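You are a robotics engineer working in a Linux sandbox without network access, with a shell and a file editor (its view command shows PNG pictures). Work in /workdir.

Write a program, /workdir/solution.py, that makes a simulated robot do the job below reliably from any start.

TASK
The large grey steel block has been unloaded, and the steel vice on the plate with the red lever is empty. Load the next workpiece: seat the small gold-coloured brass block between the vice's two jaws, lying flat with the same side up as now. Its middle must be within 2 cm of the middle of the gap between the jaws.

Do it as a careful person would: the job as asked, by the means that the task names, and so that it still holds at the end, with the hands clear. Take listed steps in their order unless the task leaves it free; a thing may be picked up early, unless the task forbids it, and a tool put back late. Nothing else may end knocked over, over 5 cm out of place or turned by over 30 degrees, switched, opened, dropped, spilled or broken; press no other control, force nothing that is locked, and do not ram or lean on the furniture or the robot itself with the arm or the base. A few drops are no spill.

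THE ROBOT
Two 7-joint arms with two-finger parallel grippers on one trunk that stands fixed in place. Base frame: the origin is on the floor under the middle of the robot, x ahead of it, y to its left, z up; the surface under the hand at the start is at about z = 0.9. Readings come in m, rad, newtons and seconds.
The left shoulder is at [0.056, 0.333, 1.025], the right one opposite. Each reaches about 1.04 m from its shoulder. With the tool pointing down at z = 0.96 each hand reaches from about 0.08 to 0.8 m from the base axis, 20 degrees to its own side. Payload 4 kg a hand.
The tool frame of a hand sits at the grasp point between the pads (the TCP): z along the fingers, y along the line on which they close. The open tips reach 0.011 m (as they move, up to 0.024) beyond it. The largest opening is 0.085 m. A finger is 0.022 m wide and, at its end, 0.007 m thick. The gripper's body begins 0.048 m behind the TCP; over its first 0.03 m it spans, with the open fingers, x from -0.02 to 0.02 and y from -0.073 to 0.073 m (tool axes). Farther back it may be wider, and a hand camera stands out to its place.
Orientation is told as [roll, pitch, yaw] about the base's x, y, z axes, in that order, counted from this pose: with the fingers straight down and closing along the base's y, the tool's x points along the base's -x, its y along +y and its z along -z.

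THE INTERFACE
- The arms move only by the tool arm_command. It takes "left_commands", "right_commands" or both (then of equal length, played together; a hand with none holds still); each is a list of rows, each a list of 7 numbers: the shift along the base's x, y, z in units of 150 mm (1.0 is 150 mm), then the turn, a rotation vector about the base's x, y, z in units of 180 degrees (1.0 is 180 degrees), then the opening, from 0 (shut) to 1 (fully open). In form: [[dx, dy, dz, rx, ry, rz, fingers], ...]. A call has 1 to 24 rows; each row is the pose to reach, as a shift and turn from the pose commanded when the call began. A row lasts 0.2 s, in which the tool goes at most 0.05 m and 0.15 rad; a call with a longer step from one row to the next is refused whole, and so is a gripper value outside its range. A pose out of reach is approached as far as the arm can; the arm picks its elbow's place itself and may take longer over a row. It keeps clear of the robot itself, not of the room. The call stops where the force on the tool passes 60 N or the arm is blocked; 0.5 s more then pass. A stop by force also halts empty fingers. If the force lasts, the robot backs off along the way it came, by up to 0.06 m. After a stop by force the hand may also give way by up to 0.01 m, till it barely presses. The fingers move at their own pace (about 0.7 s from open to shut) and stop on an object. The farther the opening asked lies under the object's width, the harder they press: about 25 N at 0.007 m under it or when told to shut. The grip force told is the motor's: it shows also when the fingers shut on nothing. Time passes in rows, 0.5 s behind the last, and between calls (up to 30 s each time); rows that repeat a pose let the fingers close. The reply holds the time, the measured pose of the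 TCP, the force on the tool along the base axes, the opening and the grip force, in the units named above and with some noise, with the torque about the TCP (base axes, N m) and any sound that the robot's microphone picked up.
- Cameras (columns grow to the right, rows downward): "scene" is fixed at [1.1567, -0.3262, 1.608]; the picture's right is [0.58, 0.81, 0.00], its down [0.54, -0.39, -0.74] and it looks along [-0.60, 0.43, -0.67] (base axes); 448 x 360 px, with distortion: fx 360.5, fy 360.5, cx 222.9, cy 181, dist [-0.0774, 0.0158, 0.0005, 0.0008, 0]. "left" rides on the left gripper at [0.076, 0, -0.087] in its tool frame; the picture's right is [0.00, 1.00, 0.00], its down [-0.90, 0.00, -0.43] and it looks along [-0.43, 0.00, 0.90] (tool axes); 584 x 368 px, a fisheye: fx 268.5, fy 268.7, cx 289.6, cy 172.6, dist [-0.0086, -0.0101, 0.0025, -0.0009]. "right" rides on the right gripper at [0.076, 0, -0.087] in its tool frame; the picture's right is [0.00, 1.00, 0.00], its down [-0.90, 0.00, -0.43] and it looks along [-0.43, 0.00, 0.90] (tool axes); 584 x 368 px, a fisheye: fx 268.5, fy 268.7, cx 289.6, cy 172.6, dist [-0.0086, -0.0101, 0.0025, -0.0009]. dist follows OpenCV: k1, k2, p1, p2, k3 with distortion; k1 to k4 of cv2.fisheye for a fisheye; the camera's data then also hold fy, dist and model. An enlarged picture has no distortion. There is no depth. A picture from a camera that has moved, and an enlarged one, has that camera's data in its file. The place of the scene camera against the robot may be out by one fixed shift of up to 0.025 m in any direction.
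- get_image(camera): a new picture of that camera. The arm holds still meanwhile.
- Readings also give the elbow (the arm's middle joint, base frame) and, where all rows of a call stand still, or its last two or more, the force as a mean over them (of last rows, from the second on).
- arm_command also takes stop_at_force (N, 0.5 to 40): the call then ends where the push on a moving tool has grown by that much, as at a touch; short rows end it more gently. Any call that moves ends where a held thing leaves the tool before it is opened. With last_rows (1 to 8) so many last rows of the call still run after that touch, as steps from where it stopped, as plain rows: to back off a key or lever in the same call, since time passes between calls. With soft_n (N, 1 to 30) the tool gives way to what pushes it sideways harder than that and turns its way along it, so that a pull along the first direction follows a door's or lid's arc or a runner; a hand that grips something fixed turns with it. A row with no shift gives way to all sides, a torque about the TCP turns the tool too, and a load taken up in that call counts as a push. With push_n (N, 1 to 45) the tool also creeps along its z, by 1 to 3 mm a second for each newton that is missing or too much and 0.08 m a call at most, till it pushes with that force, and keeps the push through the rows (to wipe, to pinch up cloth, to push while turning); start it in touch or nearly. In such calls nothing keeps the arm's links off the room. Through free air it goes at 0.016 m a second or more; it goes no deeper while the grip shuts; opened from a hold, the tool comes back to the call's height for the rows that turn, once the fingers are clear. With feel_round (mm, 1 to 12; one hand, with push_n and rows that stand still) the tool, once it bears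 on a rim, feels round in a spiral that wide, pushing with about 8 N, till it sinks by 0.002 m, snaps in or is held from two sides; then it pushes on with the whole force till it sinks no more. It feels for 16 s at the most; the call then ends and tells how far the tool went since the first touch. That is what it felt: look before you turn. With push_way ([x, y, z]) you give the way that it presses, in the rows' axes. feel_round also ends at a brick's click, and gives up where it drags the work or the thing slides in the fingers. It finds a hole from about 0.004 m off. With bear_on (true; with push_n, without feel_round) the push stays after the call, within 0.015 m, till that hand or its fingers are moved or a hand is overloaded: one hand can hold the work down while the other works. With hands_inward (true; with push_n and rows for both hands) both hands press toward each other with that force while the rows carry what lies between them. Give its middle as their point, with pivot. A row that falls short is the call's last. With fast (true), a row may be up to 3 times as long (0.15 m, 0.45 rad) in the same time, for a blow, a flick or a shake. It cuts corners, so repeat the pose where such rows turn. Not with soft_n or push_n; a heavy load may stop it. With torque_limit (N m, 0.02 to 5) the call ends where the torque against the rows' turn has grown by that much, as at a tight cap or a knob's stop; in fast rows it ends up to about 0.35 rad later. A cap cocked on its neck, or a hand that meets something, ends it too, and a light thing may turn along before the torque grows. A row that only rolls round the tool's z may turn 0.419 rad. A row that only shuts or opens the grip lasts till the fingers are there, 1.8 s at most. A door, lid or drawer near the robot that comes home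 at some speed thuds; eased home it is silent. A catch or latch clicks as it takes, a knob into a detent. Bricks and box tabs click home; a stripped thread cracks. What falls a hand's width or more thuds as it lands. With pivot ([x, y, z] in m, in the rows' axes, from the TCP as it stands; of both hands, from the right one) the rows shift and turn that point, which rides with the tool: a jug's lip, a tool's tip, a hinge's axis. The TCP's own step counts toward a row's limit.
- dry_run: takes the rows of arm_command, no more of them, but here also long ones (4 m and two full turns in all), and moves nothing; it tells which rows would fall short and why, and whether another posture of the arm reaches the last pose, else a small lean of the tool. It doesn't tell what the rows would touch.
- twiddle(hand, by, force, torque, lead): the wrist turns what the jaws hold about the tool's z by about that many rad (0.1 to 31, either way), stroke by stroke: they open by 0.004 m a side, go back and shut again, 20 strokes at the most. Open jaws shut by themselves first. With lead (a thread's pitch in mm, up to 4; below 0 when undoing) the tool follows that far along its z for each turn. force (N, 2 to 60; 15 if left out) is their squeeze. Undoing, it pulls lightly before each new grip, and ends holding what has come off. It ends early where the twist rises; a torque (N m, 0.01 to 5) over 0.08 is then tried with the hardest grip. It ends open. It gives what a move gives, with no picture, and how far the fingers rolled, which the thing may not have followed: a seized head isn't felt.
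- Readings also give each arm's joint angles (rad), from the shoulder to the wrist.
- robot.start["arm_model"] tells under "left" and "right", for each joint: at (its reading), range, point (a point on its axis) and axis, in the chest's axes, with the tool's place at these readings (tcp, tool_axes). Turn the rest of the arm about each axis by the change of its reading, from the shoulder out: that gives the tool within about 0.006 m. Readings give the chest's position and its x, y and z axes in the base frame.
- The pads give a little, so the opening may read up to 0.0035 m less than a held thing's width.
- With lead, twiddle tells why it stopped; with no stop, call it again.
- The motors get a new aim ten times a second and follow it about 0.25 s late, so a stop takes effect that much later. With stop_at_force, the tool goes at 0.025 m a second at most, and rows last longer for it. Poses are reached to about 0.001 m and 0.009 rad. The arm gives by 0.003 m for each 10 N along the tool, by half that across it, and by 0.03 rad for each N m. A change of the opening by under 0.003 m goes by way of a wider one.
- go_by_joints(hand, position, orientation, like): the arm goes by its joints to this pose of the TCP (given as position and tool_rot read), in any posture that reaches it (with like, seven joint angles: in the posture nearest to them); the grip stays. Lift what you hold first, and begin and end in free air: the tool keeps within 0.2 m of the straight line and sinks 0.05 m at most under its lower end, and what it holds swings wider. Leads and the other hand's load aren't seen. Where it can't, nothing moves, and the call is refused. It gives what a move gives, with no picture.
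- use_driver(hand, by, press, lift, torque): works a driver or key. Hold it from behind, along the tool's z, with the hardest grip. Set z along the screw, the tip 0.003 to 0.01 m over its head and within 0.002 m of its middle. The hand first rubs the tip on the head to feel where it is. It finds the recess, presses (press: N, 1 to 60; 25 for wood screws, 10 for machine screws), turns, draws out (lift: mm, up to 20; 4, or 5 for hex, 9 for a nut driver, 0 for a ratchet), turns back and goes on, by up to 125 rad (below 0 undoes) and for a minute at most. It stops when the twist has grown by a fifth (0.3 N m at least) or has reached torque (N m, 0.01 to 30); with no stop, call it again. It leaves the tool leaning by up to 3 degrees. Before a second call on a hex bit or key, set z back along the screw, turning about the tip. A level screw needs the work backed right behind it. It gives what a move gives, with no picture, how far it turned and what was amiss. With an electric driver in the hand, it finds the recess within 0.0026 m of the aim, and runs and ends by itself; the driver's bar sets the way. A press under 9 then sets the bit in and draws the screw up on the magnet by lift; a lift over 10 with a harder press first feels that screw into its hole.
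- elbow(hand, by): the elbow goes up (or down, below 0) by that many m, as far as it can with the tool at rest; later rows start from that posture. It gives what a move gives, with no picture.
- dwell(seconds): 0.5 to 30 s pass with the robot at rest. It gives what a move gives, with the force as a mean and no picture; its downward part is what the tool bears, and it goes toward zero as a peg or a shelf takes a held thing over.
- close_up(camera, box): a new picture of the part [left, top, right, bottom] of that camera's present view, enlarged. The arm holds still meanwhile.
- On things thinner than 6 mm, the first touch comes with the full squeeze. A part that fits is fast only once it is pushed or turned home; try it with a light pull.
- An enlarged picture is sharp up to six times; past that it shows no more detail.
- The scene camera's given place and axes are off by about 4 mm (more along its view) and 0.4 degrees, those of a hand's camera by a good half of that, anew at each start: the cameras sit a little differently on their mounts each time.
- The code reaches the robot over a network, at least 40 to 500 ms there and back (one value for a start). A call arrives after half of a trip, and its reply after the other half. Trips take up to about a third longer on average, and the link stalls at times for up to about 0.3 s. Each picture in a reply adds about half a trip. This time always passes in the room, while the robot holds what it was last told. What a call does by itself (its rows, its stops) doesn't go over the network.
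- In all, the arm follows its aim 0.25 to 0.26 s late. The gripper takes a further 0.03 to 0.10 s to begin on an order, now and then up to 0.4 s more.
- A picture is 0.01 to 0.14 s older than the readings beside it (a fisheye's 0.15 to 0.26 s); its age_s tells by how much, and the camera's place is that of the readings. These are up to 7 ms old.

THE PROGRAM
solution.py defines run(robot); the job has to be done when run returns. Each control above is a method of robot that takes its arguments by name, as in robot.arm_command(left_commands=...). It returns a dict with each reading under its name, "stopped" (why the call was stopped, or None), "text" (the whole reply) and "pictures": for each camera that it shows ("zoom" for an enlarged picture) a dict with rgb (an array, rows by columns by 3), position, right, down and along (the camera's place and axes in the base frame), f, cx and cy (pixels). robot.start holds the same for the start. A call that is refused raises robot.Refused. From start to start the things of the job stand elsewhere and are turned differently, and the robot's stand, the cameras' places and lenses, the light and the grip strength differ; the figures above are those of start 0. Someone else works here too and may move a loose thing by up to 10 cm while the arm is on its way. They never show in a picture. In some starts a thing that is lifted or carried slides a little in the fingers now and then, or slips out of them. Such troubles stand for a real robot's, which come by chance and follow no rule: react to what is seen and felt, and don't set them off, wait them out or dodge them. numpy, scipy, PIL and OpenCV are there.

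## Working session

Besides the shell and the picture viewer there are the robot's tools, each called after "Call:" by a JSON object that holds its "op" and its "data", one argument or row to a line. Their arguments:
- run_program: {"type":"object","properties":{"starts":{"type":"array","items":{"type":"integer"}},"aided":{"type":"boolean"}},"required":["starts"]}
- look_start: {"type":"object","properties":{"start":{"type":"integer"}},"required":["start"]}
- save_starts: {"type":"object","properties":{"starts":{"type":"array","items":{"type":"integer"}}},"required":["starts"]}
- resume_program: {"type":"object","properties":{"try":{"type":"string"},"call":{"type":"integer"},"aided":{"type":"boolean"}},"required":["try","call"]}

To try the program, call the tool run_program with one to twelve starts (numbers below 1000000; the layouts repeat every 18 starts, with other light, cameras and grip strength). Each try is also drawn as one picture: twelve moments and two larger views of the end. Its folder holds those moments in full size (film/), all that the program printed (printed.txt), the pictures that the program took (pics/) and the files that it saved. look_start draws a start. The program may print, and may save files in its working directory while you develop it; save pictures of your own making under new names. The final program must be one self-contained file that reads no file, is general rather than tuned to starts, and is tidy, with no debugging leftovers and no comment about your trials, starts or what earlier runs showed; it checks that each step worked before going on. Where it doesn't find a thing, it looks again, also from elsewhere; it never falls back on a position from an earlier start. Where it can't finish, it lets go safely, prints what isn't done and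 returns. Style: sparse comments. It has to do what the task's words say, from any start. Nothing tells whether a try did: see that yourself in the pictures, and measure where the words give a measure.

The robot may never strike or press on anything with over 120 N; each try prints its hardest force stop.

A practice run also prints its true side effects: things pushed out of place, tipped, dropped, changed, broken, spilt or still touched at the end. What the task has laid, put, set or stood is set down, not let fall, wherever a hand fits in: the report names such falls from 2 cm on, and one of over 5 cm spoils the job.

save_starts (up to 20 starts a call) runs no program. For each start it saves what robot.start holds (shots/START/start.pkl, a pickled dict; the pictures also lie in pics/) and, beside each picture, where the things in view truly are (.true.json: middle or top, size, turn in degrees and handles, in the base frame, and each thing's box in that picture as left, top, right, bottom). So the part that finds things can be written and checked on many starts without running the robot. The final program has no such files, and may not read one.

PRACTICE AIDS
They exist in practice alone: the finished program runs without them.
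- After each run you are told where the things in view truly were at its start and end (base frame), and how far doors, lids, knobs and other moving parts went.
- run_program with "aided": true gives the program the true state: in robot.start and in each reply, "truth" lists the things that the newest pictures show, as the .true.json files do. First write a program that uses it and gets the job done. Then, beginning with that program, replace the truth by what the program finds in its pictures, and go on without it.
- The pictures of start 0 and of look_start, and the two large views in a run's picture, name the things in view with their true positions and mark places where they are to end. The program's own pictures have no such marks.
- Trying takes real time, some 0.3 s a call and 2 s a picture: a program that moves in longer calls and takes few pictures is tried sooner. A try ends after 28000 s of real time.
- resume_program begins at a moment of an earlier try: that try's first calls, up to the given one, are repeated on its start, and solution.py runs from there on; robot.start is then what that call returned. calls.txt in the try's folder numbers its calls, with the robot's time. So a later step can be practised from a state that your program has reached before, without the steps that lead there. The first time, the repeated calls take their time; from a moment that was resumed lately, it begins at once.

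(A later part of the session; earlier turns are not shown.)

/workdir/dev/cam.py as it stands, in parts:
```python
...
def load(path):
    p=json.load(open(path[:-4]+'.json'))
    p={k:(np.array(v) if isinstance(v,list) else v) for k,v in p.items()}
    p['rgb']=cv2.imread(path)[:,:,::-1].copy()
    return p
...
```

Call:
{"op": "run_program", "data": {
  "starts": [20,21,22,23,24,25,27,28,29,30,32,33],
  "aided": true
}}

```text
start 20: the program ran to its end; ended at 90 s after 59 calls; force stops 0; side effects: none; picture: runs/011_start20/film.png
truly, at the start (base frame, m): brass blank middle [0.623, 0.014, 0.915], turned -126.0 degrees; vice jaws top [0.9, 0.05, 1.012], turned -109.0 degrees; red T-handle vice wrench middle [0.58, -0.201, 0.912], turned -85.0 degrees; large grey steel block middle [0.33, 0.35, 0.983], turned -90.0 degrees; swarf curl middle [0.551, -0.32, 0.909], turned -99.0 degrees; swarf tin middle [0.571, -0.32, 0.925], turned -90.0 degrees; swarf curl middle [0.564, -0.323, 0.909], turned -93.0 degrees; swarf curl middle [0.578, -0.32, 0.909], turned -87.0 degrees; swarf curl middle [0.591, -0.323, 0.909], turned -81.0 degrees; red plate lock lever middle [0.831, -0.076, 0.923], turned to 0.0 degrees (shut 0.0, open 60.0)
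truly, at the end (base frame, m): brass blank middle [0.9, 0.05, 1.027], turned 161.0 degrees; vice jaws top [0.9, 0.05, 1.012], turned -109.0 degrees; front vice jaw middle [0.86, 0.064, 0.996], slid to 0.0004 (shut -0.012, open 0.022); brass vice spindle middle [0.897, 0.051, 0.969], turned to -65.0 degrees (shut -3960.0, open 2160.0); steel centring vice middle [0.9, 0.05, 0.945], turned -109.0 degrees; back vice jaw middle [0.94, 0.036, 0.996], slid to 0.0004 (shut -0.012, open 0.022); red plate lock lever middle [0.831, -0.076, 0.923], turned to 0.0 degrees (shut 0.0, open 60.0); blue shop rag middle [0.572, 0.418, 0.901]; red T-handle vice wrench middle [0.58, -0.201, 0.912], turned -85.0 degrees; paint brush middle [0.561, -0.51, 0.908], turned -82.0 degrees
truly, parts that move: red plate lock lever turns from 0 (shut) to 60 (open) degrees: 0 at the start, 0 to 0 on the way, 0 at the end; front vice jaw slides from -12 (shut) to 22 (open) mm: 0.4 at the start, 0.4 to 0.4 on the way, 0.4 at the end; brass vice spindle turns from -3960 (shut) to 2160 (open) degrees: -65 at the start, -65 to -65 on the way, -65 at the end; back vice jaw slides from -12 (shut) to 22 (open) mm: 0.4 at the start, 0.4 to 0.4 on the way, 0.4 at the end
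TOUCH [-0.0003 -0.0001  0.0001  0.0085 -0.001 ] -0.00024394090301657777 [0.05, -0.09, 0.01]

start 21: the program ran to its end; ended at 87 s after 60 calls; force stops 0; side effects: none; picture: runs/011_start21/film.png
truly, at the start (base frame, m): brass blank middle [0.479, -0.065, 0.915], turned -160.0 degrees; vice jaws top [0.9, 0.0, 1.012], turned -109.0 degrees; large grey steel block middle [0.33, 0.3, 0.983], turned -90.0 degrees; red T-handle vice wrench middle [0.508, -0.251, 0.912], turned -85.0 degrees; swarf tin middle [0.499, -0.37, 0.925], turned -90.0 degrees; swarf curl middle [0.519, -0.373, 0.909], turned -81.0 degrees; blue shop rag middle [0.572, 0.368, 0.901]
truly, at the end (base frame, m): brass blank middle [0.9, 0.0, 1.027], turned 161.0 degrees; vice jaws top [0.9, 0.0, 1.012], turned -109.0 degrees; front vice jaw middle [0.86, 0.014, 0.996], slid to 0.0004 (shut -0.012, open 0.022); brass vice spindle middle [0.897, 0.001, 0.969], turned to -65.0 degrees (shut -3960.0, open 2160.0); steel centring vice middle [0.9, 0.0, 0.945], turned -109.0 degrees; back vice jaw middle [0.94, -0.014, 0.996], slid to 0.0004 (shut -0.012, open 0.022); red plate lock lever middle [0.831, -0.126, 0.923], turned to 0.0 degrees (shut 0.0, open 60.0); paint brush middle [0.489, -0.56, 0.908], turned -82.0 degrees; blue shop rag middle [0.572, 0.368, 0.901]; swarf tin middle [0.499, -0.37, 0.925], turned -90.0 degrees; swarf curl middle [0.492, -0.373, 0.909], turned -93.0 degrees; swarf curl middle [0.506, -0.37, 0.909], turned -87.0 degrees; swarf curl middle [0.519, -0.373, 0.909], turned -81.0 degrees; red T-handle vice wrench middle [0.508, -0.251, 0.912], turned -85.0 degrees
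truly, parts that move: front vice jaw slides from -12 (shut) to 22 (open) mm: 0.4 at the start, 0.4 to 0.4 on the way, 0.4 at the end; brass vice spindle turns from -3960 (shut) to 2160 (open) degrees: -65 at the start, -65 to -65 on the way, -65 at the end; back vice jaw slides from -12 (shut) to 22 (open) mm: 0.4 at the start, 0.4 to 0.4 on the way, 0.4 at the end; red plate lock lever turns from 0 (shut) to 60 (open) degrees: 0 at the start, 0 to 0 on the way, 0 at the end
TOUCH [-0.0007 -0.0001 -0.0002  0.002  -0.002 ] -0.0006161312095720219 [-0.1, -0.01, 0.01]

start 22: the program ran to its end; ended at 102 s after 74 calls; force stops 0; side effects: none; picture: runs/011_start22/film.png
truly, at the start (base frame, m): brass blank middle [0.406, -0.037, 0.915], turned -3.0 degrees; vice jaws top [0.9, 0.0, 1.012], turned -109.0 degrees; large grey steel block middle [0.33, 0.3, 0.983], turned -90.0 degrees; red T-handle vice wrench middle [0.549, -0.083, 0.912], turned -85.0 degrees; swarf tin middle [0.54, -0.202, 0.925], turned -90.0 degrees; blue shop rag middle [0.572, 0.368, 0.901]; paint brush middle [0.53, -0.392, 0.908], turned -82.0 degrees
truly, at the end (base frame, m): brass blank middle [0.9, 0.0, 1.023], turned -19.0 degrees; vice jaws top [0.9, 0.0, 1.012], turned -109.0 degrees; front vice jaw middle [0.86, 0.014, 0.996], slid to 0.0004 (shut -0.012, open 0.022); brass vice spindle middle [0.897, 0.001, 0.969], turned to -65.0 degrees (shut -3960.0, open 2160.0); steel centring vice middle [0.9, 0.0, 0.945], turned -109.0 degrees; back vice jaw middle [0.94, -0.014, 0.996], slid to 0.0004 (shut -0.012, open 0.022); red plate lock lever middle [0.831, -0.126, 0.923], turned to 0.0 degrees (shut 0.0, open 60.0); red T-handle vice wrench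 middle [0.549, -0.083, 0.912], turned -85.0 degrees; swarf curl middle [0.56, -0.205, 0.909], turned -81.0 degrees; swarf tin middle [0.54, -0.202, 0.925], turned -90.0 degrees; swarf curl middle [0.547, -0.202, 0.909], turned -87.0 degrees; swarf curl middle [0.533, -0.205, 0.909], turned -93.0 degrees; blue shop rag middle [0.572, 0.368, 0.901]; aluminium blank middle [0.71, -0.322, 0.92], turned -86.0 degrees; paint brush middle [0.53, -0.392, 0.908], turned -82.0 degrees
truly, parts that move: front vice jaw slides from -12 (shut) to 22 (open) mm: 0.4 at the start, 0.4 to 0.4 on the way, 0.4 at the end; brass vice spindle turns from -3960 (shut) to 2160 (open) degrees: -65 at the start, -65 to -65 on the way, -65 at the end; back vice jaw slides from -12 (shut) to 22 (open) mm: 0.4 at the start, 0.4 to 0.4 on the way, 0.4 at the end; red plate lock lever turns from 0 (shut) to 60 (open) degrees: 0 at the start, 0 to 0 on the way, 0 at the end
LOST
LOST
TOUCH [ 0.0008 -0.0005  0.      0.0017  0.014 ] 0.000880206367988312 [-0.01, -0.08, -0.03]

start 23: the program ran to its end; ended at 100 s after 65 calls; force stops 0; side effects: blank tipped; picture: runs/011_start23/film.png
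truly, at the start (base frame, m): brass blank middle [0.276, 0.019, 0.915], turned 167.0 degrees; vice jaws top [0.9, 0.0, 1.012], turned -109.0 degrees; large grey steel block middle [0.33, 0.3, 0.983], turned -90.0 degrees; red T-handle vice wrench middle [0.549, -0.183, 0.912], turned -85.0 degrees; swarf tin middle [0.54, -0.302, 0.925], turned -90.0 degrees; blue shop rag middle [0.572, 0.368, 0.901]
truly, at the end (base frame, m): brass blank middle [0.896, 0.001, 1.015], turned -21.0 degrees; vice jaws top [0.9, 0.0, 1.012], turned -109.0 degrees; front vice jaw middle [0.86, 0.014, 0.996], slid to 0.0004 (shut -0.012, open 0.022); brass vice spindle middle [0.897, 0.001, 0.969], turned to -65.0 degrees (shut -3960.0, open 2160.0); steel centring vice middle [0.9, 0.0, 0.945], turned -109.0 degrees; back vice jaw middle [0.94, -0.014, 0.996], slid to 0.0004 (shut -0.012, open 0.022); red plate lock lever middle [0.831, -0.126, 0.923], turned to 0.0 degrees (shut 0.0, open 60.0); red T-handle vice wrench middle [0.549, -0.183, 0.912], turned -85.0 degrees; blue shop rag middle [0.572, 0.368, 0.901]; paint brush middle [0.53, -0.492, 0.908], turned -82.0 degrees; swarf curl middle [0.56, -0.305, 0.909], turned -81.0 degrees
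truly, parts that move: front vice jaw slides from -12 (shut) to 22 (open) mm: 0.4 at the start, 0.4 to 0.4 on the way, 0.4 at the end; brass vice spindle turns from -3960 (shut) to 2160 (open) degrees: -65 at the start, -65 to -65 on the way, -65 at the end; back vice jaw slides from -12 (shut) to 22 (open) mm: 0.4 at the start, 0.4 to 0.4 on the way, 0.4 at the end; red plate lock lever turns from 0 (shut) to 60 (open) degrees: 0 at the start, 0 to 0 on the way, 0 at the end
MOVED [-0.016  -0.061  -0.0873]
LOST
TOUCH [-0.0003 -0.0003 -0.0014 -0.0005 -0.005 ] -0.00016491943085468857 [0.02, -0.01, -0.01]

start 24: the program ran to its end; ended at 110 s after 61 calls; force stops 0; side effects: none; picture: runs/011_start24/film.png
truly, at the start (base frame, m): brass blank middle [0.475, 0.081, 0.915], turned -99.0 degrees; vice jaws top [0.9, 0.0, 1.012], turned -109.0 degrees; large grey steel block middle [0.33, 0.3, 0.983], turned -90.0 degrees; red T-handle vice wrench middle [0.472, -0.251, 0.912], turned -85.0 degrees; swarf tin middle [0.463, -0.37, 0.925], turned -90.0 degrees; swarf curl middle [0.456, -0.373, 0.909], turned -93.0 degrees; swarf curl middle [0.47, -0.37, 0.909], turned -87.0 degrees; swarf curl middle [0.483, -0.373, 0.909], turned -81.0 degrees; blue shop rag middle [0.572, 0.368, 0.901]
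truly, at the end (base frame, m): brass blank middle [0.9, -0.001, 1.027], turned -19.0 degrees; vice jaws top [0.9, 0.0, 1.012], turned -109.0 degrees; front vice jaw middle [0.86, 0.014, 0.996], slid to 0.0004 (shut -0.012, open 0.022); brass vice spindle middle [0.897, 0.001, 0.969], turned to -65.0 degrees (shut -3960.0, open 2160.0); steel centring vice middle [0.9, 0.0, 0.945], turned -109.0 degrees; back vice jaw middle [0.94, -0.014, 0.996], slid to 0.0004 (shut -0.012, open 0.022); red plate lock lever middle [0.831, -0.126, 0.923], turned to 0.0 degrees (shut 0.0, open 60.0); paint brush middle [0.453, -0.56, 0.908], turned -82.0 degrees; blue shop rag middle [0.572, 0.368, 0.901]; swarf curl middle [0.443, -0.37, 0.909], turned -99.0 degrees; swarf tin middle [0.463, -0.37, 0.925], turned -90.0 degrees; swarf curl middle [0.456, -0.373, 0.909], turned -93.0 degrees; swarf curl middle [0.47, -0.37, 0.909], turned -87.0 degrees; swarf curl middle [0.483, -0.373, 0.909], turned -81.0 degrees
truly, parts that move: front vice jaw slides from -12 (shut) to 22 (open) mm: 0.4 at the start, 0.4 to 0.4 on the way, 0.4 at the end; brass vice spindle turns from -3960 (shut) to 2160 (open) degrees: -65 at the start, -65 to -65 on the way, -65 at the end; back vice jaw slides from -12 (shut) to 22 (open) mm: 0.4 at the start, 0.4 to 0.4 on the way, 0.4 at the end; red plate lock lever turns from 0 (shut) to 60 (open) degrees: 0 at the start, 0 to 0 on the way, 0 at the end
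TOUCH [-0.0008 -0.0005 -0.0001 -0.0041  0.    ] -0.0006344779617844405 [0.14, 0.13, 0.03]

start 25: the program ran to its end; ended at 103 s after 65 calls; force stops 0; side effects: none; picture: runs/011_start25/film.png
truly, at the start (base frame, m): brass blank middle [0.483, 0.178, 0.915], turned -23.0 degrees; vice jaws top [0.9, 0.0, 1.012], turned -109.0 degrees; large grey steel block middle [0.33, 0.3, 0.983], turned -90.0 degrees; red T-handle vice wrench middle [0.549, -0.191, 0.912], turned -85.0 degrees; swarf tin middle [0.54, -0.31, 0.925], turned -90.0 degrees; swarf curl middle [0.533, -0.313, 0.909], turned -93.0 degrees; swarf curl middle [0.547, -0.31, 0.909], turned -87.0 degrees; swarf curl middle [0.56, -0.313, 0.909], turned -81.0 degrees; blue shop rag middle [0.572, 0.368, 0.901]; paint brush middle [0.53, -0.5, 0.908], turned -82.0 degrees; aluminium blank middle [0.71, -0.43, 0.92], turned -86.0 degrees
truly, at the end (base frame, m): brass blank middle [0.899, 0.0, 1.027], turned -19.0 degrees; vice jaws top [0.9, 0.0, 1.012], turned -109.0 degrees; front vice jaw middle [0.86, 0.014, 0.996], slid to 0.0004 (shut -0.012, open 0.022); brass vice spindle middle [0.897, 0.001, 0.969], turned to -65.0 degrees (shut -3960.0, open 2160.0); steel centring vice middle [0.9, 0.0, 0.945], turned -109.0 degrees; back vice jaw middle [0.94, -0.014, 0.996], slid to 0.0004 (shut -0.012, open 0.022); red plate lock lever middle [0.831, -0.126, 0.923], turned to 0.0 degrees (shut 0.0, open 60.0); red T-handle vice wrench middle [0.549, -0.191, 0.912], turned -85.0 degrees; blue shop rag middle [0.572, 0.368, 0.901]; paint brush middle [0.53, -0.5, 0.908], turned -82.0 degrees
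truly, parts that move: front vice jaw slides from -12 (shut) to 22 (open) mm: 0.4 at the start, 0.4 to 0.4 on the way, 0.4 at the end; brass vice spindle turns from -3960 (shut) to 2160 (open) degrees: -65 at the start, -65 to -65 on the way, -65 at the end; back vice jaw slides from -12 (shut) to 22 (open) mm: 0.4 at the start, 0.4 to 0.4 on the way, 0.4 at the end; red plate lock lever turns from 0 (shut) to 60 (open) degrees: 0 at the start, 0 to 0 on the way, 0 at the end
MOVED [-0.069  -0.007   0.0873]
TOUCH [-0.0008 -0.     -0.0002 -0.0036 -0.001 ] -0.0007853258744436785 [-0.06, 0.07, 0.02]

start 27: the program ran to its end; ended at 95 s after 62 calls; force stops 0; side effects: none; picture: runs/011_start27/film.png
truly, at the start (base frame, m): brass blank middle [0.36, 0.0, 0.915], turned -98.0 degrees; vice jaws top [0.9, 0.05, 1.012], turned -109.0 degrees; large grey steel block middle [0.33, 0.35, 0.983], turned -90.0 degrees; red T-handle vice wrench middle [0.549, -0.147, 0.912], turned -85.0 degrees; swarf tin middle [0.54, -0.266, 0.925], turned -90.0 degrees; swarf curl middle [0.533, -0.269, 0.909], turned -93.0 degrees; swarf curl middle [0.547, -0.266, 0.909], turned -87.0 degrees; swarf curl middle [0.56, -0.269, 0.909], turned -81.0 degrees; blue shop rag middle [0.572, 0.418, 0.901]; paint brush middle [0.53, -0.456, 0.908], turned -82.0 degrees; aluminium blank middle [0.71, -0.386, 0.92], turned -86.0 degrees
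truly, at the end (base frame, m): brass blank middle [0.9, 0.049, 1.027], turned -19.0 degrees; vice jaws top [0.9, 0.05, 1.012], turned -109.0 degrees; front vice jaw middle [0.86, 0.064, 0.996], slid to 0.0004 (shut -0.012, open 0.022); brass vice spindle middle [0.897, 0.051, 0.969], turned to -65.0 degrees (shut -3960.0, open 2160.0); steel centring vice middle [0.9, 0.05, 0.945], turned -109.0 degrees; back vice jaw middle [0.94, 0.036, 0.996], slid to 0.0004 (shut -0.012, open 0.022); red plate lock lever middle [0.831, -0.076, 0.923], turned to 0.0 degrees (shut 0.0, open 60.0); red T-handle vice wrench middle [0.549, -0.147, 0.912], turned -85.0 degrees; blue shop rag middle [0.572, 0.418, 0.901]; paint brush middle [0.53, -0.456, 0.908], turned -82.0 degrees
truly, parts that move: front vice jaw slides from -12 (shut) to 22 (open) mm: 0.4 at the start, 0.4 to 0.4 on the way, 0.4 at the end; brass vice spindle turns from -3960 (shut) to 2160 (open) degrees: -65 at the start, -65 to -65 on the way, -65 at the end; red plate lock lever turns from 0 (shut) to 60 (open) degrees: 0 at the start, 0 to 0 on the way, 0 at the end; back vice jaw slides from -12 (shut) to 22 (open) mm: 0.4 at the start, 0.4 to 0.4 on the way, 0.4 at the end
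MOVED [-0.055  -0.083  -0.0873]
TOUCH [-0.0001 -0.0004  0.0003  0.0032 -0.002 ] 9.033069601318213e-06 [-0.15, -0.09, 0.05]

start 28: the program ran to its end; ended at 96 s after 61 calls; force stops 0; side effects: none; picture: runs/011_start28/film.png
truly, at the start (base frame, m): brass blank middle [0.273, -0.073, 0.915], turned -132.0 degrees; vice jaws top [0.9, 0.0, 1.012], turned -109.0 degrees; large grey steel block middle [0.33, 0.3, 0.983], turned -90.0 degrees; red T-handle vice wrench middle [0.549, -0.129, 0.912], turned -85.0 degrees; swarf tin middle [0.54, -0.248, 0.925], turned -90.0 degrees
truly, at the end (base frame, m): brass blank middle [0.9, 0.0, 1.027], turned 161.0 degrees; vice jaws top [0.9, 0.0, 1.012], turned -109.0 degrees; front vice jaw middle [0.86, 0.014, 0.996], slid to 0.0004 (shut -0.012, open 0.022); brass vice spindle middle [0.897, 0.001, 0.969], turned to -65.0 degrees (shut -3960.0, open 2160.0); steel centring vice middle [0.9, 0.0, 0.945], turned -109.0 degrees; back vice jaw middle [0.94, -0.014, 0.996], slid to 0.0004 (shut -0.012, open 0.022); red plate lock lever middle [0.831, -0.126, 0.923], turned to 0.0 degrees (shut 0.0, open 60.0); red T-handle vice wrench middle [0.549, -0.129, 0.912], turned -85.0 degrees; blue shop rag middle [0.572, 0.368, 0.901]; swarf curl middle [0.56, -0.251, 0.909], turned -81.0 degrees; swarf tin middle [0.54, -0.248, 0.925], turned -90.0 degrees; swarf curl middle [0.547, -0.248, 0.909], turned -87.0 degrees; swarf curl middle [0.533, -0.251, 0.909], turned -93.0 degrees; swarf curl middle [0.52, -0.248, 0.909], turned -99.0 degrees; paint brush middle [0.53, -0.438, 0.908], turned -82.0 degrees
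truly, parts that move: front vice jaw slides from -12 (shut) to 22 (open) mm: 0.4 at the start, 0.4 to 0.4 on the way, 0.4 at the end; brass vice spindle turns from -3960 (shut) to 2160 (open) degrees: -65 at the start, -65 to -65 on the way, -65 at the end; back vice jaw slides from -12 (shut) to 22 (open) mm: 0.4 at the start, 0.4 to 0.4 on the way, 0.4 at the end; red plate lock lever turns from 0 (shut) to 60 (open) degrees: 0 at the start, 0 to 0 on the way, 0 at the end
TOUCH [-0.0005 -0.0002  0.0002 -0.0005  0.01  ] -0.00042550184910089697 [0.04, 0.18, 0.0]

start 29: the program ran to its end; ended at 94 s after 61 calls; force stops 0; side effects: none; picture: runs/011_start29/film.png
truly, at the start (base frame, m): brass blank middle [0.298, -0.064, 0.915], turned 178.0 degrees; vice jaws top [0.9, 0.05, 1.012], turned -109.0 degrees; large grey steel block middle [0.33, 0.35, 0.983], turned -90.0 degrees; red T-handle vice wrench middle [0.549, -0.071, 0.912], turned -85.0 degrees; swarf tin middle [0.54, -0.19, 0.925], turned -90.0 degrees; paint brush middle [0.53, -0.38, 0.908], turned -82.0 degrees; blue shop rag middle [0.572, 0.418, 0.901]
truly, at the end (base frame, m): brass blank middle [0.9, 0.051, 1.027], turned 161.0 degrees; vice jaws top [0.9, 0.05, 1.012], turned -109.0 degrees; front vice jaw middle [0.86, 0.064, 0.996], slid to 0.0004 (shut -0.012, open 0.022); brass vice spindle middle [0.897, 0.051, 0.969], turned to -65.0 degrees (shut -3960.0, open 2160.0); steel centring vice middle [0.9, 0.05, 0.945], turned -109.0 degrees; back vice jaw middle [0.94, 0.036, 0.996], slid to 0.0004 (shut -0.012, open 0.022); red plate lock lever middle [0.831, -0.076, 0.923], turned to 0.0 degrees (shut 0.0, open 60.0); red T-handle vice wrench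 middle [0.549, -0.071, 0.912], turned -85.0 degrees; blue shop rag middle [0.572, 0.418, 0.901]; swarf curl middle [0.56, -0.193, 0.909], turned -81.0 degrees; swarf tin middle [0.54, -0.19, 0.925], turned -90.0 degrees; swarf curl middle [0.547, -0.19, 0.909], turned -87.0 degrees; swarf curl middle [0.533, -0.193, 0.909], turned -93.0 degrees; swarf curl middle [0.52, -0.19, 0.909], turned -99.0 degrees; paint brush middle [0.53, -0.38, 0.908], turned -82.0 degrees
truly, parts that move: front vice jaw slides from -12 (shut) to 22 (open) mm: 0.4 at the start, 0.4 to 0.4 on the way, 0.4 at the end; brass vice spindle turns from -3960 (shut) to 2160 (open) degrees: -65 at the start, -65 to -65 on the way, -65 at the end; red plate lock lever turns from 0 (shut) to 60 (open) degrees: 0 at the start, 0 to 0 on the way, 0 at the end; back vice jaw slides from -12 (shut) to 22 (open) mm: 0.4 at the start, 0.4 to 0.4 on the way, 0.4 at the end
TOUCH [-0.0005  0.0005  0.0001  0.0039 -0.002 ] -0.0006348754069853998 [-0.13, -0.16, 0.01]

start 30: the program ran to its end; ended at 96 s after 60 calls; force stops 0; side effects: none; picture: runs/011_start30/film.png
truly, at the start (base frame, m): brass blank middle [0.364, -0.083, 0.915], turned 137.0 degrees; vice jaws top [0.9, 0.0, 1.012], turned -109.0 degrees; large grey steel block middle [0.33, 0.3, 0.983], turned -90.0 degrees; red T-handle vice wrench middle [0.549, -0.17, 0.912], turned -85.0 degrees; swarf tin middle [0.54, -0.289, 0.925], turned -90.0 degrees; swarf curl middle [0.533, -0.292, 0.909], turned -93.0 degrees; blue shop rag middle [0.572, 0.368, 0.901]; paint brush middle [0.53, -0.479, 0.908], turned -82.0 degrees; aluminium blank middle [0.71, -0.409, 0.92], turned -86.0 degrees
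truly, at the end (base frame, m): brass blank middle [0.899, 0.0, 1.027], turned 161.0 degrees; vice jaws top [0.9, 0.0, 1.012], turned -109.0 degrees; front vice jaw middle [0.86, 0.014, 0.996], slid to 0.0004 (shut -0.012, open 0.022); brass vice spindle middle [0.897, 0.001, 0.969], turned to -65.0 degrees (shut -3960.0, open 2160.0); steel centring vice middle [0.9, 0.0, 0.945], turned -109.0 degrees; back vice jaw middle [0.94, -0.014, 0.996], slid to 0.0004 (shut -0.012, open 0.022); red plate lock lever middle [0.831, -0.126, 0.923], turned to 0.0 degrees (shut 0.0, open 60.0); red T-handle vice wrench middle [0.549, -0.17, 0.912], turned -85.0 degrees; blue shop rag middle [0.572, 0.368, 0.901]; paint brush middle [0.53, -0.479, 0.908], turned -82.0 degrees; swarf curl middle [0.56, -0.292, 0.909], turned -81.0 degrees; swarf tin middle [0.54, -0.289, 0.925], turned -90.0 degrees; swarf curl middle [0.547, -0.289, 0.909], turned -87.0 degrees; swarf curl middle [0.533, -0.292, 0.909], turned -93.0 degrees
truly, parts that move: front vice jaw slides from -12 (shut) to 22 (open) mm: 0.4 at the start, 0.4 to 0.4 on the way, 0.4 at the end; brass vice spindle turns from -3960 (shut) to 2160 (open) degrees: -65 at the start, -65 to -65 on the way, -65 at the end; back vice jaw slides from -12 (shut) to 22 (open) mm: 0.4 at the start, 0.4 to 0.4 on the way, 0.4 at the end; red plate lock lever turns from 0 (shut) to 60 (open) degrees: 0 at the start, 0 to 0 on the way, 0 at the end
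TOUCH [-0.0005 -0.0003  0.0004 -0.0003  0.012 ] -0.00040175279329290436 [-0.01, 0.21, -0.02]

start 32: the program ran to its end; ended at 102 s after 60 calls; force stops 0; side effects: none; picture: runs/011_start32/film.png
truly, at the start (base frame, m): brass blank middle [0.312, 0.186, 0.915], turned 8.0 degrees; vice jaws top [0.9, 0.05, 1.012], turned -109.0 degrees; large grey steel block middle [0.33, 0.35, 0.983], turned -90.0 degrees; red T-handle vice wrench middle [0.549, -0.045, 0.912], turned -85.0 degrees; swarf tin middle [0.54, -0.164, 0.925], turned -90.0 degrees; blue shop rag middle [0.572, 0.418, 0.901]
truly, at the end (base frame, m): brass blank middle [0.9, 0.052, 1.027], turned -20.0 degrees; vice jaws top [0.9, 0.05, 1.012], turned -109.0 degrees; front vice jaw middle [0.86, 0.064, 0.996], slid to 0.0004 (shut -0.012, open 0.022); brass vice spindle middle [0.897, 0.051, 0.969], turned to -65.0 degrees (shut -3960.0, open 2160.0); steel centring vice middle [0.9, 0.05, 0.945], turned -109.0 degrees; back vice jaw middle [0.94, 0.036, 0.996], slid to 0.0004 (shut -0.012, open 0.022); red plate lock lever middle [0.831, -0.076, 0.923], turned to 0.0 degrees (shut 0.0, open 60.0); red T-handle vice wrench middle [0.549, -0.045, 0.912], turned -85.0 degrees; swarf curl middle [0.56, -0.167, 0.909], turned -81.0 degrees; swarf tin middle [0.54, -0.164, 0.925], turned -90.0 degrees; swarf curl middle [0.547, -0.164, 0.909], turned -87.0 degrees; swarf curl middle [0.533, -0.167, 0.909], turned -93.0 degrees; blue shop rag middle [0.572, 0.418, 0.901]; aluminium blank middle [0.71, -0.284, 0.92], turned -86.0 degrees
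truly, parts that move: front vice jaw slides from -12 (shut) to 22 (open) mm: 0.4 at the start, 0.4 to 0.4 on the way, 0.4 at the end; brass vice spindle turns from -3960 (shut) to 2160 (open) degrees: -65 at the start, -65 to -65 on the way, -65 at the end; red plate lock lever turns from 0 (shut) to 60 (open) degrees: 0 at the start, 0 to 0 on the way, 0 at the end; back vice jaw slides from -12 (shut) to 22 (open) mm: 0.4 at the start, 0.4 to 0.4 on the way, 0.4 at the end
TOUCH [-0.      0.0014 -0.      0.     -0.001 ] -0.0004872710377195552 [0.06, 0.12, 0.01]

start 33: the program ran to its end; ended at 105 s after 63 calls; force stops 0; side effects: none; picture: runs/011_start33/film.png
truly, at the start (base frame, m): brass blank middle [0.338, 0.127, 0.915], turned -81.0 degrees; vice jaws top [0.9, 0.0, 1.012], turned -109.0 degrees; large grey steel block middle [0.33, 0.3, 0.983], turned -90.0 degrees; red T-handle vice wrench middle [0.482, -0.251, 0.912], turned -85.0 degrees; swarf tin middle [0.473, -0.37, 0.925], turned -90.0 degrees; swarf curl middle [0.48, -0.37, 0.909], turned -87.0 degrees; swarf curl middle [0.493, -0.373, 0.909], turned -81.0 degrees; blue shop rag middle [0.572, 0.368, 0.901]
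truly, at the end (base frame, m): brass blank middle [0.9, 0.0, 1.023], turned -19.0 degrees; vice jaws top [0.9, 0.0, 1.012], turned -109.0 degrees; front vice jaw middle [0.86, 0.014, 0.996], slid to 0.0004 (shut -0.012, open 0.022); brass vice spindle middle [0.897, 0.001, 0.969], turned to -64.8 degrees (shut -3960.0, open 2160.0); steel centring vice middle [0.9, 0.0, 0.945], turned -109.0 degrees; back vice jaw middle [0.94, -0.014, 0.996], slid to 0.0004 (shut -0.012, open 0.022); red plate lock lever middle [0.831, -0.126, 0.923], turned to 0.0 degrees (shut 0.0, open 60.0); paint brush middle [0.463, -0.56, 0.908], turned -82.0 degrees; blue shop rag middle [0.572, 0.368, 0.901]; swarf curl middle [0.453, -0.37, 0.909], turned -99.0 degrees; swarf tin middle [0.473, -0.37, 0.925], turned -90.0 degrees; swarf curl middle [0.466, -0.373, 0.909], turned -93.0 degrees; swarf curl middle [0.48, -0.37, 0.909], turned -87.0 degrees; swarf curl middle [0.493, -0.373, 0.909], turned -81.0 degrees
truly, parts that move: front vice jaw slides from -12 (shut) to 22 (open) mm: 0.4 at the start, 0.4 to 0.4 on the way, 0.4 at the end; brass vice spindle turns from -3960 (shut) to 2160 (open) degrees: -65 at the start, -65 to -64.8 on the way, -64.8 at the end; back vice jaw slides from -12 (shut) to 22 (open) mm: 0.4 at the start, 0.4 to 0.4 on the way, 0.4 at the end; red plate lock lever turns from 0 (shut) to 60 (open) degrees: 0 at the start, 0 to 0 on the way, 0 at the end
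TOUCH [-0.0008  0.0002  0.0003  0.0014  0.009 ] -0.0007976423359658401 [-0.08, 0.14, 0.06]
```

```bash
cd /workdir; for s in 22 23 33; do echo == $s; grep -E "PIC|LOST|PLAN|TEXT|MOVED|stopped|TOUCH" runs/011_start$s/log.txt | sed -n '9,200p' | sed -E 's/q \[[^]]*\] elbow \[[^]]*\]//' | grep -vE "hover_zoom|around|vice_" | cut -c1-200; done
```

```text
== 22
PLAN 0.18 [ 0.4052 -0.037   0.9258 -0.0524  0.2094] [ 0.6947  0.1128  0.9258 -0.0816  0.2094] 0.05
PIC hover [0.406, -0.037, 0.915] -3.0 0 seen
PIC gripped [0.406, -0.038, 0.915] -3.0 0 seen
PIC lifted [0.407, -0.036, 0.931] -3.0 0 seen
   cmd 21 [ 0.616   0.0723  0.9891 -0.0622  0.217 ]  F [-0.1  1.9 -0.9] w 0.0003 stopped in row 14 (left hand): the held thing left the tool; the commanded pose is now the measured one
PIC carried [0.529, 0.028, 0.915] -6.0 0 seen
LOST
PIC lost [0.529, 0.028, 0.915] -6.0 0 seen
PLAN 0.02 [ 0.5291  0.0288  0.9258 -1.6755  0.2094] [ 0.6542  0.0855  0.9258 -1.6524  0.2094] 0.06
PIC hover [0.529, 0.028, 0.915] -6.0 0 seen
PIC gripped [0.529, 0.028, 0.915] -6.0 0 seen
PIC lifted [0.529, 0.029, 0.932] -6.0 0 seen
PIC carried [0.673, 0.074, 0.915] -11.0 0 seen
LOST
PIC lost [0.673, 0.074, 0.915] -11.0 0 seen
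PLAN 0.1 [ 0.6697  0.0746  0.9239 -0.192   0.9774] None 0.05
PIC hover [0.673, 0.074, 0.915] -11.0 0 seen
PIC gripped [0.673, 0.074, 0.915] -11.0 0 seen
PIC lifted [0.673, 0.074, 0.932] -11.0 1 seen
PIC before [0.796, 0.036, 1.038] -20.0 2 seen
PIC before_zoom [0.796, 0.036, 1.038] -20.0 2 seen
PIC before2 [0.824, 0.026, 1.034] -19.0 2 seen
PIC over [0.899, -0.001, 1.031] -19.0 5 seen
PIC above [0.9, 0.0, 1.033] -19.0 3 seen
   cmd 18 [ 0.8971  0.0008  1.036  -0.3299  0.993 ]  F [-0.9  0.2 -2.3] w 0.0501 stopped in row 13 (left hand): the force on the tool changed by as much as was asked; the commanded pose now lies on th
TOUCH [ 0.0008 -0.0005  0.      0.0017  0.014 ] 0.000880206367988312 [-0.01, -0.08, -0.03]
PIC touch [0.901, -0.001, 1.025] -19.0 5 seen
PIC let_go [0.9, 0.0, 1.023] -19.0 7 seen
PIC check [0.9, 0.0, 1.023] -19.0 7 seen
PIC end [0.9, 0.0, 1.023] -19.0 7 seen
== 23
PLAN 0.0 [ 0.2752  0.0192  0.9258 -0.2269  0.2094] [ 0.6143 -0.0285  0.9258 -0.3316  0.2094] 0.05
PIC hover [0.26, -0.042, 0.915] 162.0 0 seen
MOVED [-0.016  -0.061  -0.0873]
PLAN 0.01 [ 0.2603 -0.0412  0.9258 -1.885   0.2094] [ 0.5456 -0.0463  0.9258 -1.9024  0.2094] 0.06
PIC hover [0.26, -0.042, 0.915] 162.0 0 seen
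PIC gripped [0.26, -0.042, 0.915] 162.0 0 seen
PIC lifted [0.261, -0.041, 0.933] 162.0 0 seen
PIC carried [0.532, -0.056, 0.915] 151.0 0 seen
LOST
PIC lost [0.532, -0.056, 0.915] 151.0 0 seen
PLAN 0.1 [ 0.5291 -0.0544  0.9239 -0.5061  0.9774] None 0.05
PIC hover [0.532, -0.056, 0.915] 151.0 0 seen
PIC gripped [0.532, -0.055, 0.915] 151.0 0 seen
PIC lifted [0.53, -0.055, 0.931] 151.0 0 seen
PIC before [0.803, 0.033, 1.018] 161.0 1 seen
PIC before_zoom [0.803, 0.033, 1.018] 161.0 1 seen
PIC before2 [0.83, 0.025, 1.016] 161.0 0 seen
   cmd 21 [ 0.8283  0.0241  1.052  -0.3292  1.024 ]  F [-1.2 -0.5 -3.3] w 0.0501 stopped in row 4 (left hand): the force on the tool changed by as much as was asked; the commanded pose now lies on the
PIC over [0.831, 0.023, 1.026] 161.0 19 seen
PIC above [0.898, 0.0, 1.026] -19.0 99 seen
TOUCH [-0.0003 -0.0003 -0.0014 -0.0005 -0.005 ] -0.00016491943085468857 [0.02, -0.01, -0.01]
PIC touch [0.898, 0.0, 1.026] -18.0 99 seen
PIC let_go [0.896, 0.001, 1.015] -21.0 90 seen
PIC check [0.896, 0.001, 1.015] -21.0 90 seen
PIC end [0.896, 0.001, 1.015] -21.0 90 seen
== 33
PLAN 0.04 [ 0.338   0.127   0.924  -1.4137  0.    ] [ 0.5453 -0.0471  0.924  -0.5816  0.    ] 0.05
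PIC hover [0.338, 0.127, 0.915] -81.0 0 seen
PIC gripped [0.34, 0.127, 0.915] -81.0 0 seen
PIC lifted [0.338, 0.128, 0.932] -81.0 1 seen
PIC carried [0.545, -0.046, 0.933] -33.0 0 seen
   cmd 18 [ 0.5449 -0.0478  0.9249 -0.5816 -0.001 ]  F [-0.2 -0.7 -5.3] w 0.0499 stopped in row 13 (left hand): the force on the tool changed by as much as was asked; the commanded pose now lies on th
PIC released [0.544, -0.047, 0.915] -33.0 0 seen
PLAN 0.1 [ 0.5412 -0.0452  0.9239 -0.576   0.9774] None 0.05
PIC hover [0.544, -0.047, 0.915] -33.0 0 seen
PIC gripped [0.544, -0.047, 0.915] -33.0 0 seen
PIC lifted [0.544, -0.047, 0.933] -33.0 0 seen
PIC before [0.795, 0.036, 1.039] -20.0 1 seen
PIC before_zoom [0.795, 0.036, 1.039] -20.0 1 seen
PIC before2 [0.825, 0.026, 1.033] -19.0 1 seen
PIC over [0.9, 0.0, 1.033] -19.0 2 seen
PIC above [0.9, 0.0, 1.027] -19.0 0 seen
TOUCH [-0.0008  0.0002  0.0003  0.0014  0.009 ] -0.0007976423359658401 [-0.08, 0.14, 0.06]
PIC touch [0.899, 0.0, 1.027] -19.0 1 seen
PIC let_go [0.9, 0.0, 1.023] -19.0 8 seen
PIC check [0.9, 0.0, 1.023] -19.0 8 seen
PIC end [0.9, 0.0, 1.023] -19.0 8 seen
```

```bash
cd /workdir; tail -24 runs/011_start33/log.txt | cut -c1-210; tail -32 runs/011_start22/log.txt | head -24| cut -c1-210; cat > dev/rec.py <<'E'
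import pickle, numpy as np, cv2
def rec(run): return pickle.load(open(f'/workdir/runs/{run}/rec.pkl','rb'))
def sheet(ims,out,cols=3,scale=1.0):
    ims=[cv2.resize(i,None,fx=scale,fy=scale,interpolation=cv2.INTER_AREA) for i in ims]
    h=max(i.shape[0] for i in ims); w=max(i.shape[1] for i in ims)
    m=np.zeros((h*((len(ims)+cols-1)//cols),w*min(cols,len(ims)),3),np.uint8)
    for k,i in enumerate(ims): m[h*(k//cols):h*(k//cols)+i.shape[0],w*(k%cols):w*(k%cols)+i.shape[1]]=i
    cv2.imwrite(out,m[:,:,::-1])
def last(R,tag): return [r for r in R if r[0]==tag][-1]
E
python3 -c "
import sys; sys.path.insert(0,'dev')
from rec import *
a=rec('011_start33'); b=rec('011_start23')
sheet([last(a,t)[1]['rgb'] for t in ('touch','let_go','check')]+[last(b,t)[1]['rgb'] for t in ('lifted','before_zoom','check')],'/tmp/m.png',3,0.8)"
```

```text
   cmd 3 [ 0.8208  0.0266  1.0422 -0.3302  1.006 ] q [ 0.25   0.733 -0.284  1.299  1.127  0.236 -1.023] elbow [0.3357, 0.266, 1.3381] F [-0.3 -0.4 -7.5] w 0.0501 None
   cmd 3 [ 0.8216  0.027   1.0428 -0.3313  0.996 ] q [ 0.225  0.74  -0.328  1.283  1.105  0.262 -0.979] elbow [0.3378, 0.2732, 1.3359] F [-0.6 -0.1 -7.7] w 0.0501 None
PIC before2 [0.825, 0.026, 1.033] -19.0 1 seen
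   cmd 20 [ 0.897   0.0017  1.0408 -0.3319  1.004 ] q [ 0.201  0.969 -0.522  0.885  0.988  0.45  -0.66 ] elbow [0.4007, 0.2665, 1.2667] F [-0.9  0.9 -7.3] w 0.0501 None
PIC over [0.9, 0.0, 1.033] -19.0 2 seen
ERR 0.0006147757984003439 [ 0.0004 -0.0008  0.0006  0.0003 -0.027 ]
   cmd 6 [ 0.8985  0.0007  1.0427 -0.3311  0.979 ] q [ 0.199  0.986 -0.564  0.831  0.958  0.511 -0.592] elbow [0.4045, 0.269, 1.2613] F [ 0.4 -0.7 -7. ] w 0.0501 None
ERR -0.0011290702194557368 [-0.0011  0.0002 -0.0013 -0.0005 -0.002 ]
   cmd 3 [ 0.8979  0.0006  1.0412 -0.3307  0.974 ] q [ 0.197  0.99  -0.571  0.827  0.951  0.517 -0.585] elbow [0.4043, 0.2667, 1.2585] F [ 1.1 -0.4 -6.9] w 0.0501 None
ERR -0.0005943158895419248 [-0.0005  0.0003  0.0002 -0.0009  0.003 ]
   cmd 3 [ 0.8968  0.0011  1.0374 -0.3304  0.969 ] q [ 0.195  0.99  -0.569  0.836  0.951  0.515 -0.588] elbow [0.4043, 0.2667, 1.2585] F [-0.4 -0.5 -7.2] w 0.0501 None
ERR 0.0006085386208458925 [ 0.0006 -0.0002  0.004  -0.0012  0.008 ]
   cmd 3 [ 0.897   0.0008  1.0365 -0.3311  0.978 ] q [ 0.201  0.986 -0.553  0.848  0.963  0.497 -0.607] elbow [0.4038, 0.2663, 1.2625] F [ 0.2 -0.5 -7.8] w 0.0501 None
PIC above [0.9, 0.0, 1.027] -19.0 0 seen
   cmd 13 [ 0.8966  0.0011  1.0367 -0.3303  0.986 ] q [ 0.202  0.979 -0.534  0.866  0.969  0.475 -0.632] elbow [0.4017, 0.2652, 1.26] F [ 0.3 -0.7 -2.3] w 0.0501 None
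TOUCH [-0.0008  0.0002  0.0003  0.0014  0.009 ] -0.0007976423359658401 [-0.08, 0.14, 0.06]
PIC touch [0.899, 0.0, 1.027] -19.0 1 seen
   cmd 1 [ 0.8965  0.001   1.032  -0.3361  0.988 ] q [ 0.201  0.981 -0.527  0.876  0.974  0.459 -0.634] elbow [0.4042, 0.2679, 1.2614] F [-0.3  0.5  1. ] w 0.071 None
PIC let_go [0.9, 0.0, 1.023] -19.0 8 seen
   cmd 8 [ 0.8589  0.0141  1.0635 -0.3299  0.981 ] q [ 0.178  0.848 -0.504  1.037  0.963  0.445 -0.698] elbow [0.3708, 0.2814, 1.3026] F [0.6 0.1 0.8] w 0.071 None
   cmd 1 [ 0.8589  0.0141  1.0635 -0.3299  0.981 ] q [ 0.178  0.848 -0.504  1.037  0.963  0.445 -0.698] elbow [0.3708, 0.2814, 1.3026] F [-0.1 -0.4 -0.8] w 0.0853 None
PIC check [0.9, 0.0, 1.023] -19.0 8 seen
   cmd 9 [ 0.7074  0.065   1.1157 -0.3304  0.974 ] q [ 0.11   0.421 -0.445  1.59   0.986  0.305 -0.925] elbow [0.2298, 0.3212, 1.4105] F [ 0.1  0.7 -0.3] w 0.0853 None
PIC end [0.9, 0.0, 1.023] -19.0 8 seen
PIC hover_zoom [0.673, 0.074, 0.915] -11.0 0 seen
   cmd 3 [ 0.6705  0.0751  0.9534 -0.1914  0.977 ] q [ 0.602  0.569  0.117  1.939 -0.648 -0.377  0.384] elbow [0.2473, 0.2065, 1.3804] F [ 0.  -0.5 -0.2] w 0.0743 None
   cmd 10 [ 0.669   0.0745  0.9236 -0.1914  0.977 ] q [ 0.567  0.63   0.061  1.962 -0.586 -0.463  0.323] elbow [0.2683, 0.202, 1.3641] F [-0.4  0.4  0.2] w 0.0743 None
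PIC around [0.673, 0.074, 0.915] -11.0 0 seen
   cmd 1 [ 0.6692  0.0748  0.924  -0.1894  0.979 ] q [ 0.567  0.63   0.061  1.962 -0.588 -0.463  0.323] elbow [0.273, 0.1996, 1.3651] F [ 0.6  0.  -0.3] w 0.0501 None
PIC gripped [0.673, 0.074, 0.915] -11.0 0 seen
   cmd 6 [ 0.6692  0.0743  0.9408 -0.192   0.974 ] q [ 0.583  0.59   0.089  1.95  -0.616 -0.405  0.351] elbow [0.2596, 0.201, 1.3718] F [-1.5  0.1 -7.9] w 0.0501 None
PIC lifted [0.673, 0.074, 0.932] -11.0 1 seen
   cmd 14 [ 0.7922  0.0369  1.0472 -0.336   1.009 ] q [ 0.506  0.639  0.176  1.435 -0.442  0.073  0.342] elbow [0.2828, 0.2137, 1.363] F [ 0.3 -0.2 -8.1] w 0.0501 None
PIC before [0.796, 0.036, 1.038] -20.0 2 seen
PIC before_zoom [0.796, 0.036, 1.038] -20.0 2 seen
   cmd 7 [ 0.822   0.0276  1.0426 -0.3283  1.    ] q [ 0.522  0.714  0.229  1.304 -0.45   0.148  0.309] elbow [0.3028, 0.1976, 1.3436] F [ 0.6  0.2 -6.7] w 0.0501 None
   cmd 3 [ 0.8201  0.0279  1.0428 -0.3288  1.011 ] q [ 0.515  0.709  0.211  1.321 -0.45   0.122  0.316] elbow [0.3043, 0.2, 1.342] F [-1.2  0.2 -7.2] w 0.0501 None
PIC before2 [0.824, 0.026, 1.034] -19.0 2 seen
   cmd 21 [ 0.8949 -0.0001  1.0418 -0.336   1.    ] q [ 0.529  0.918  0.353  0.909 -0.496  0.363  0.251] elbow [0.3514, 0.1655, 1.2794] F [ 0.8  0.8 -7.3] w 0.0501 None
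PIC over [0.899, -0.001, 1.031] -19.0 5 seen
ERR 0.0009069231593187248 [ 0.0014  0.0014 -0.0008  0.0044 -0.021 ]
   cmd 6 [ 0.8962  0.0022  1.0431 -0.3299  0.981 ] q [ 0.529  0.925  0.374  0.878 -0.492  0.408  0.227] elbow [0.354, 0.1659, 1.2775] F [ 0.1 -0.3 -8.3] w 0.0501 None
ERR 0.00042655576629110377 [ 0.0001 -0.0009 -0.0021 -0.0017 -0.002 ]
   cmd 3 [ 0.8965  0.0014  1.0444 -0.33    0.974 ] q [ 0.527  0.929  0.377  0.859 -0.49   0.433  0.216] elbow [0.3564, 0.1645, 1.2765] F [-0.2 -0.1 -7.5] w 0.0501 None
ERR -0.00011755432995438544 [-0.0002 -0.0001 -0.0034 -0.0016  0.005 ]
PIC above [0.9, 0.0, 1.033] -19.0 3 seen
   cmd 18 [ 0.8971  0.0008  1.036  -0.3299  0.993 ] q [ 0.527  0.93   0.356  0.897 -0.492  0.372  0.237] elbow [0.3572, 0.1649, 1.2752] F [-0.9  0.2 -2.3] w 0.0501 stopped in row 13 (left hand): the force on th
TOUCH [ 0.0008 -0.0005  0.      0.0017  0.014 ] 0.000880206367988312 [-0.01, -0.08, -0.03]
```

View /tmp/m.png

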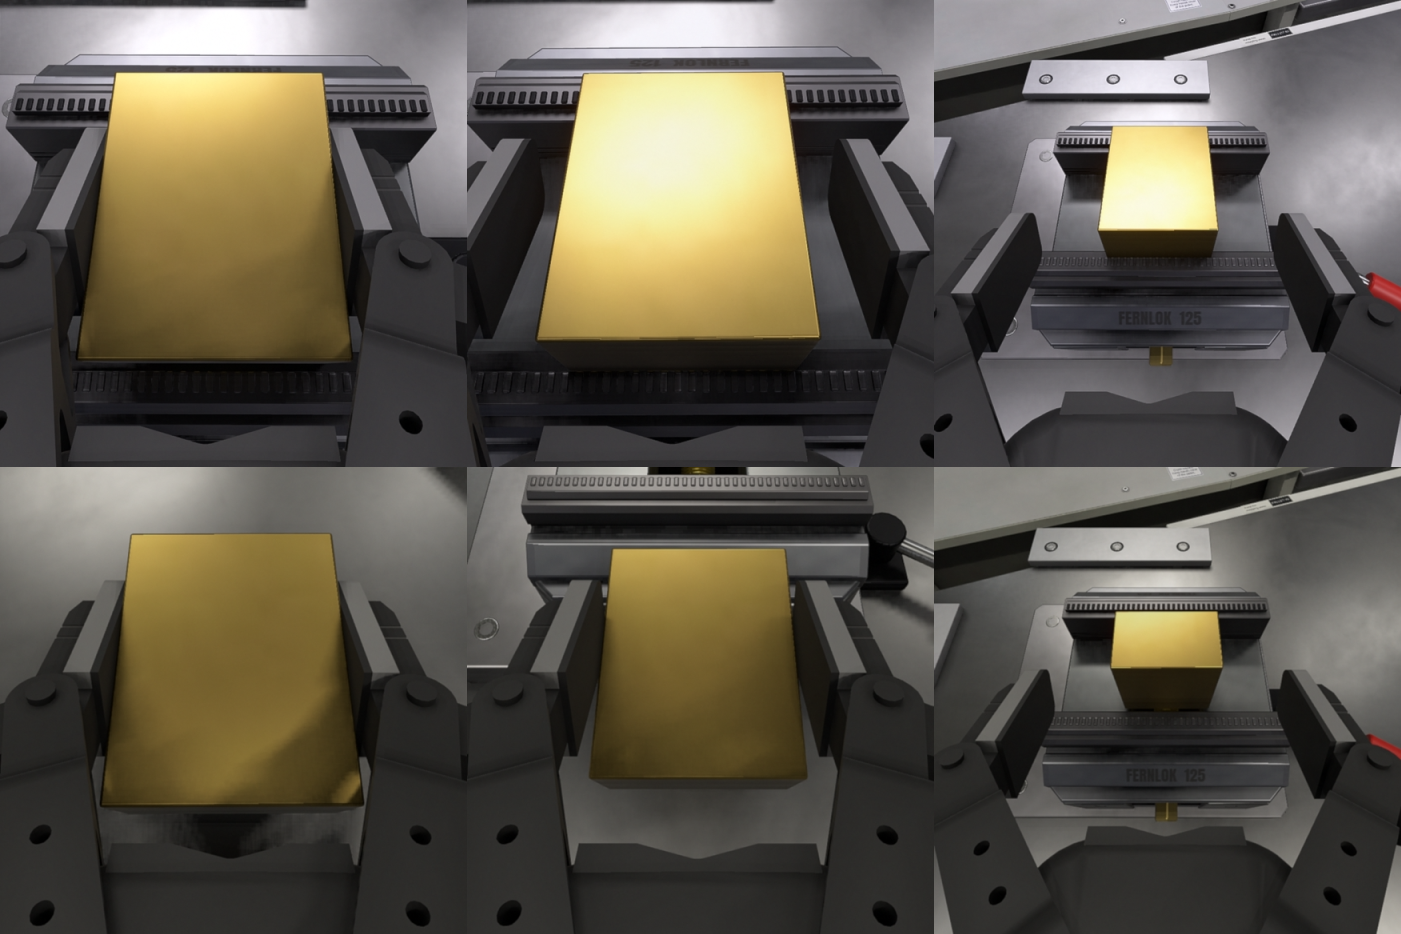

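```bash
cd /workdir; python3 -c "
import sys; sys.path.insert(0,'dev')
from rec import *
sheet([last(rec(r),'vice_near_zoom')[1]['rgb'] for r in ('010_start1','011_start20','011_start22','011_start25','011_start28','011_start32')],'/tmp/m.png',3,0.9)"
```

```text
(no output)
```

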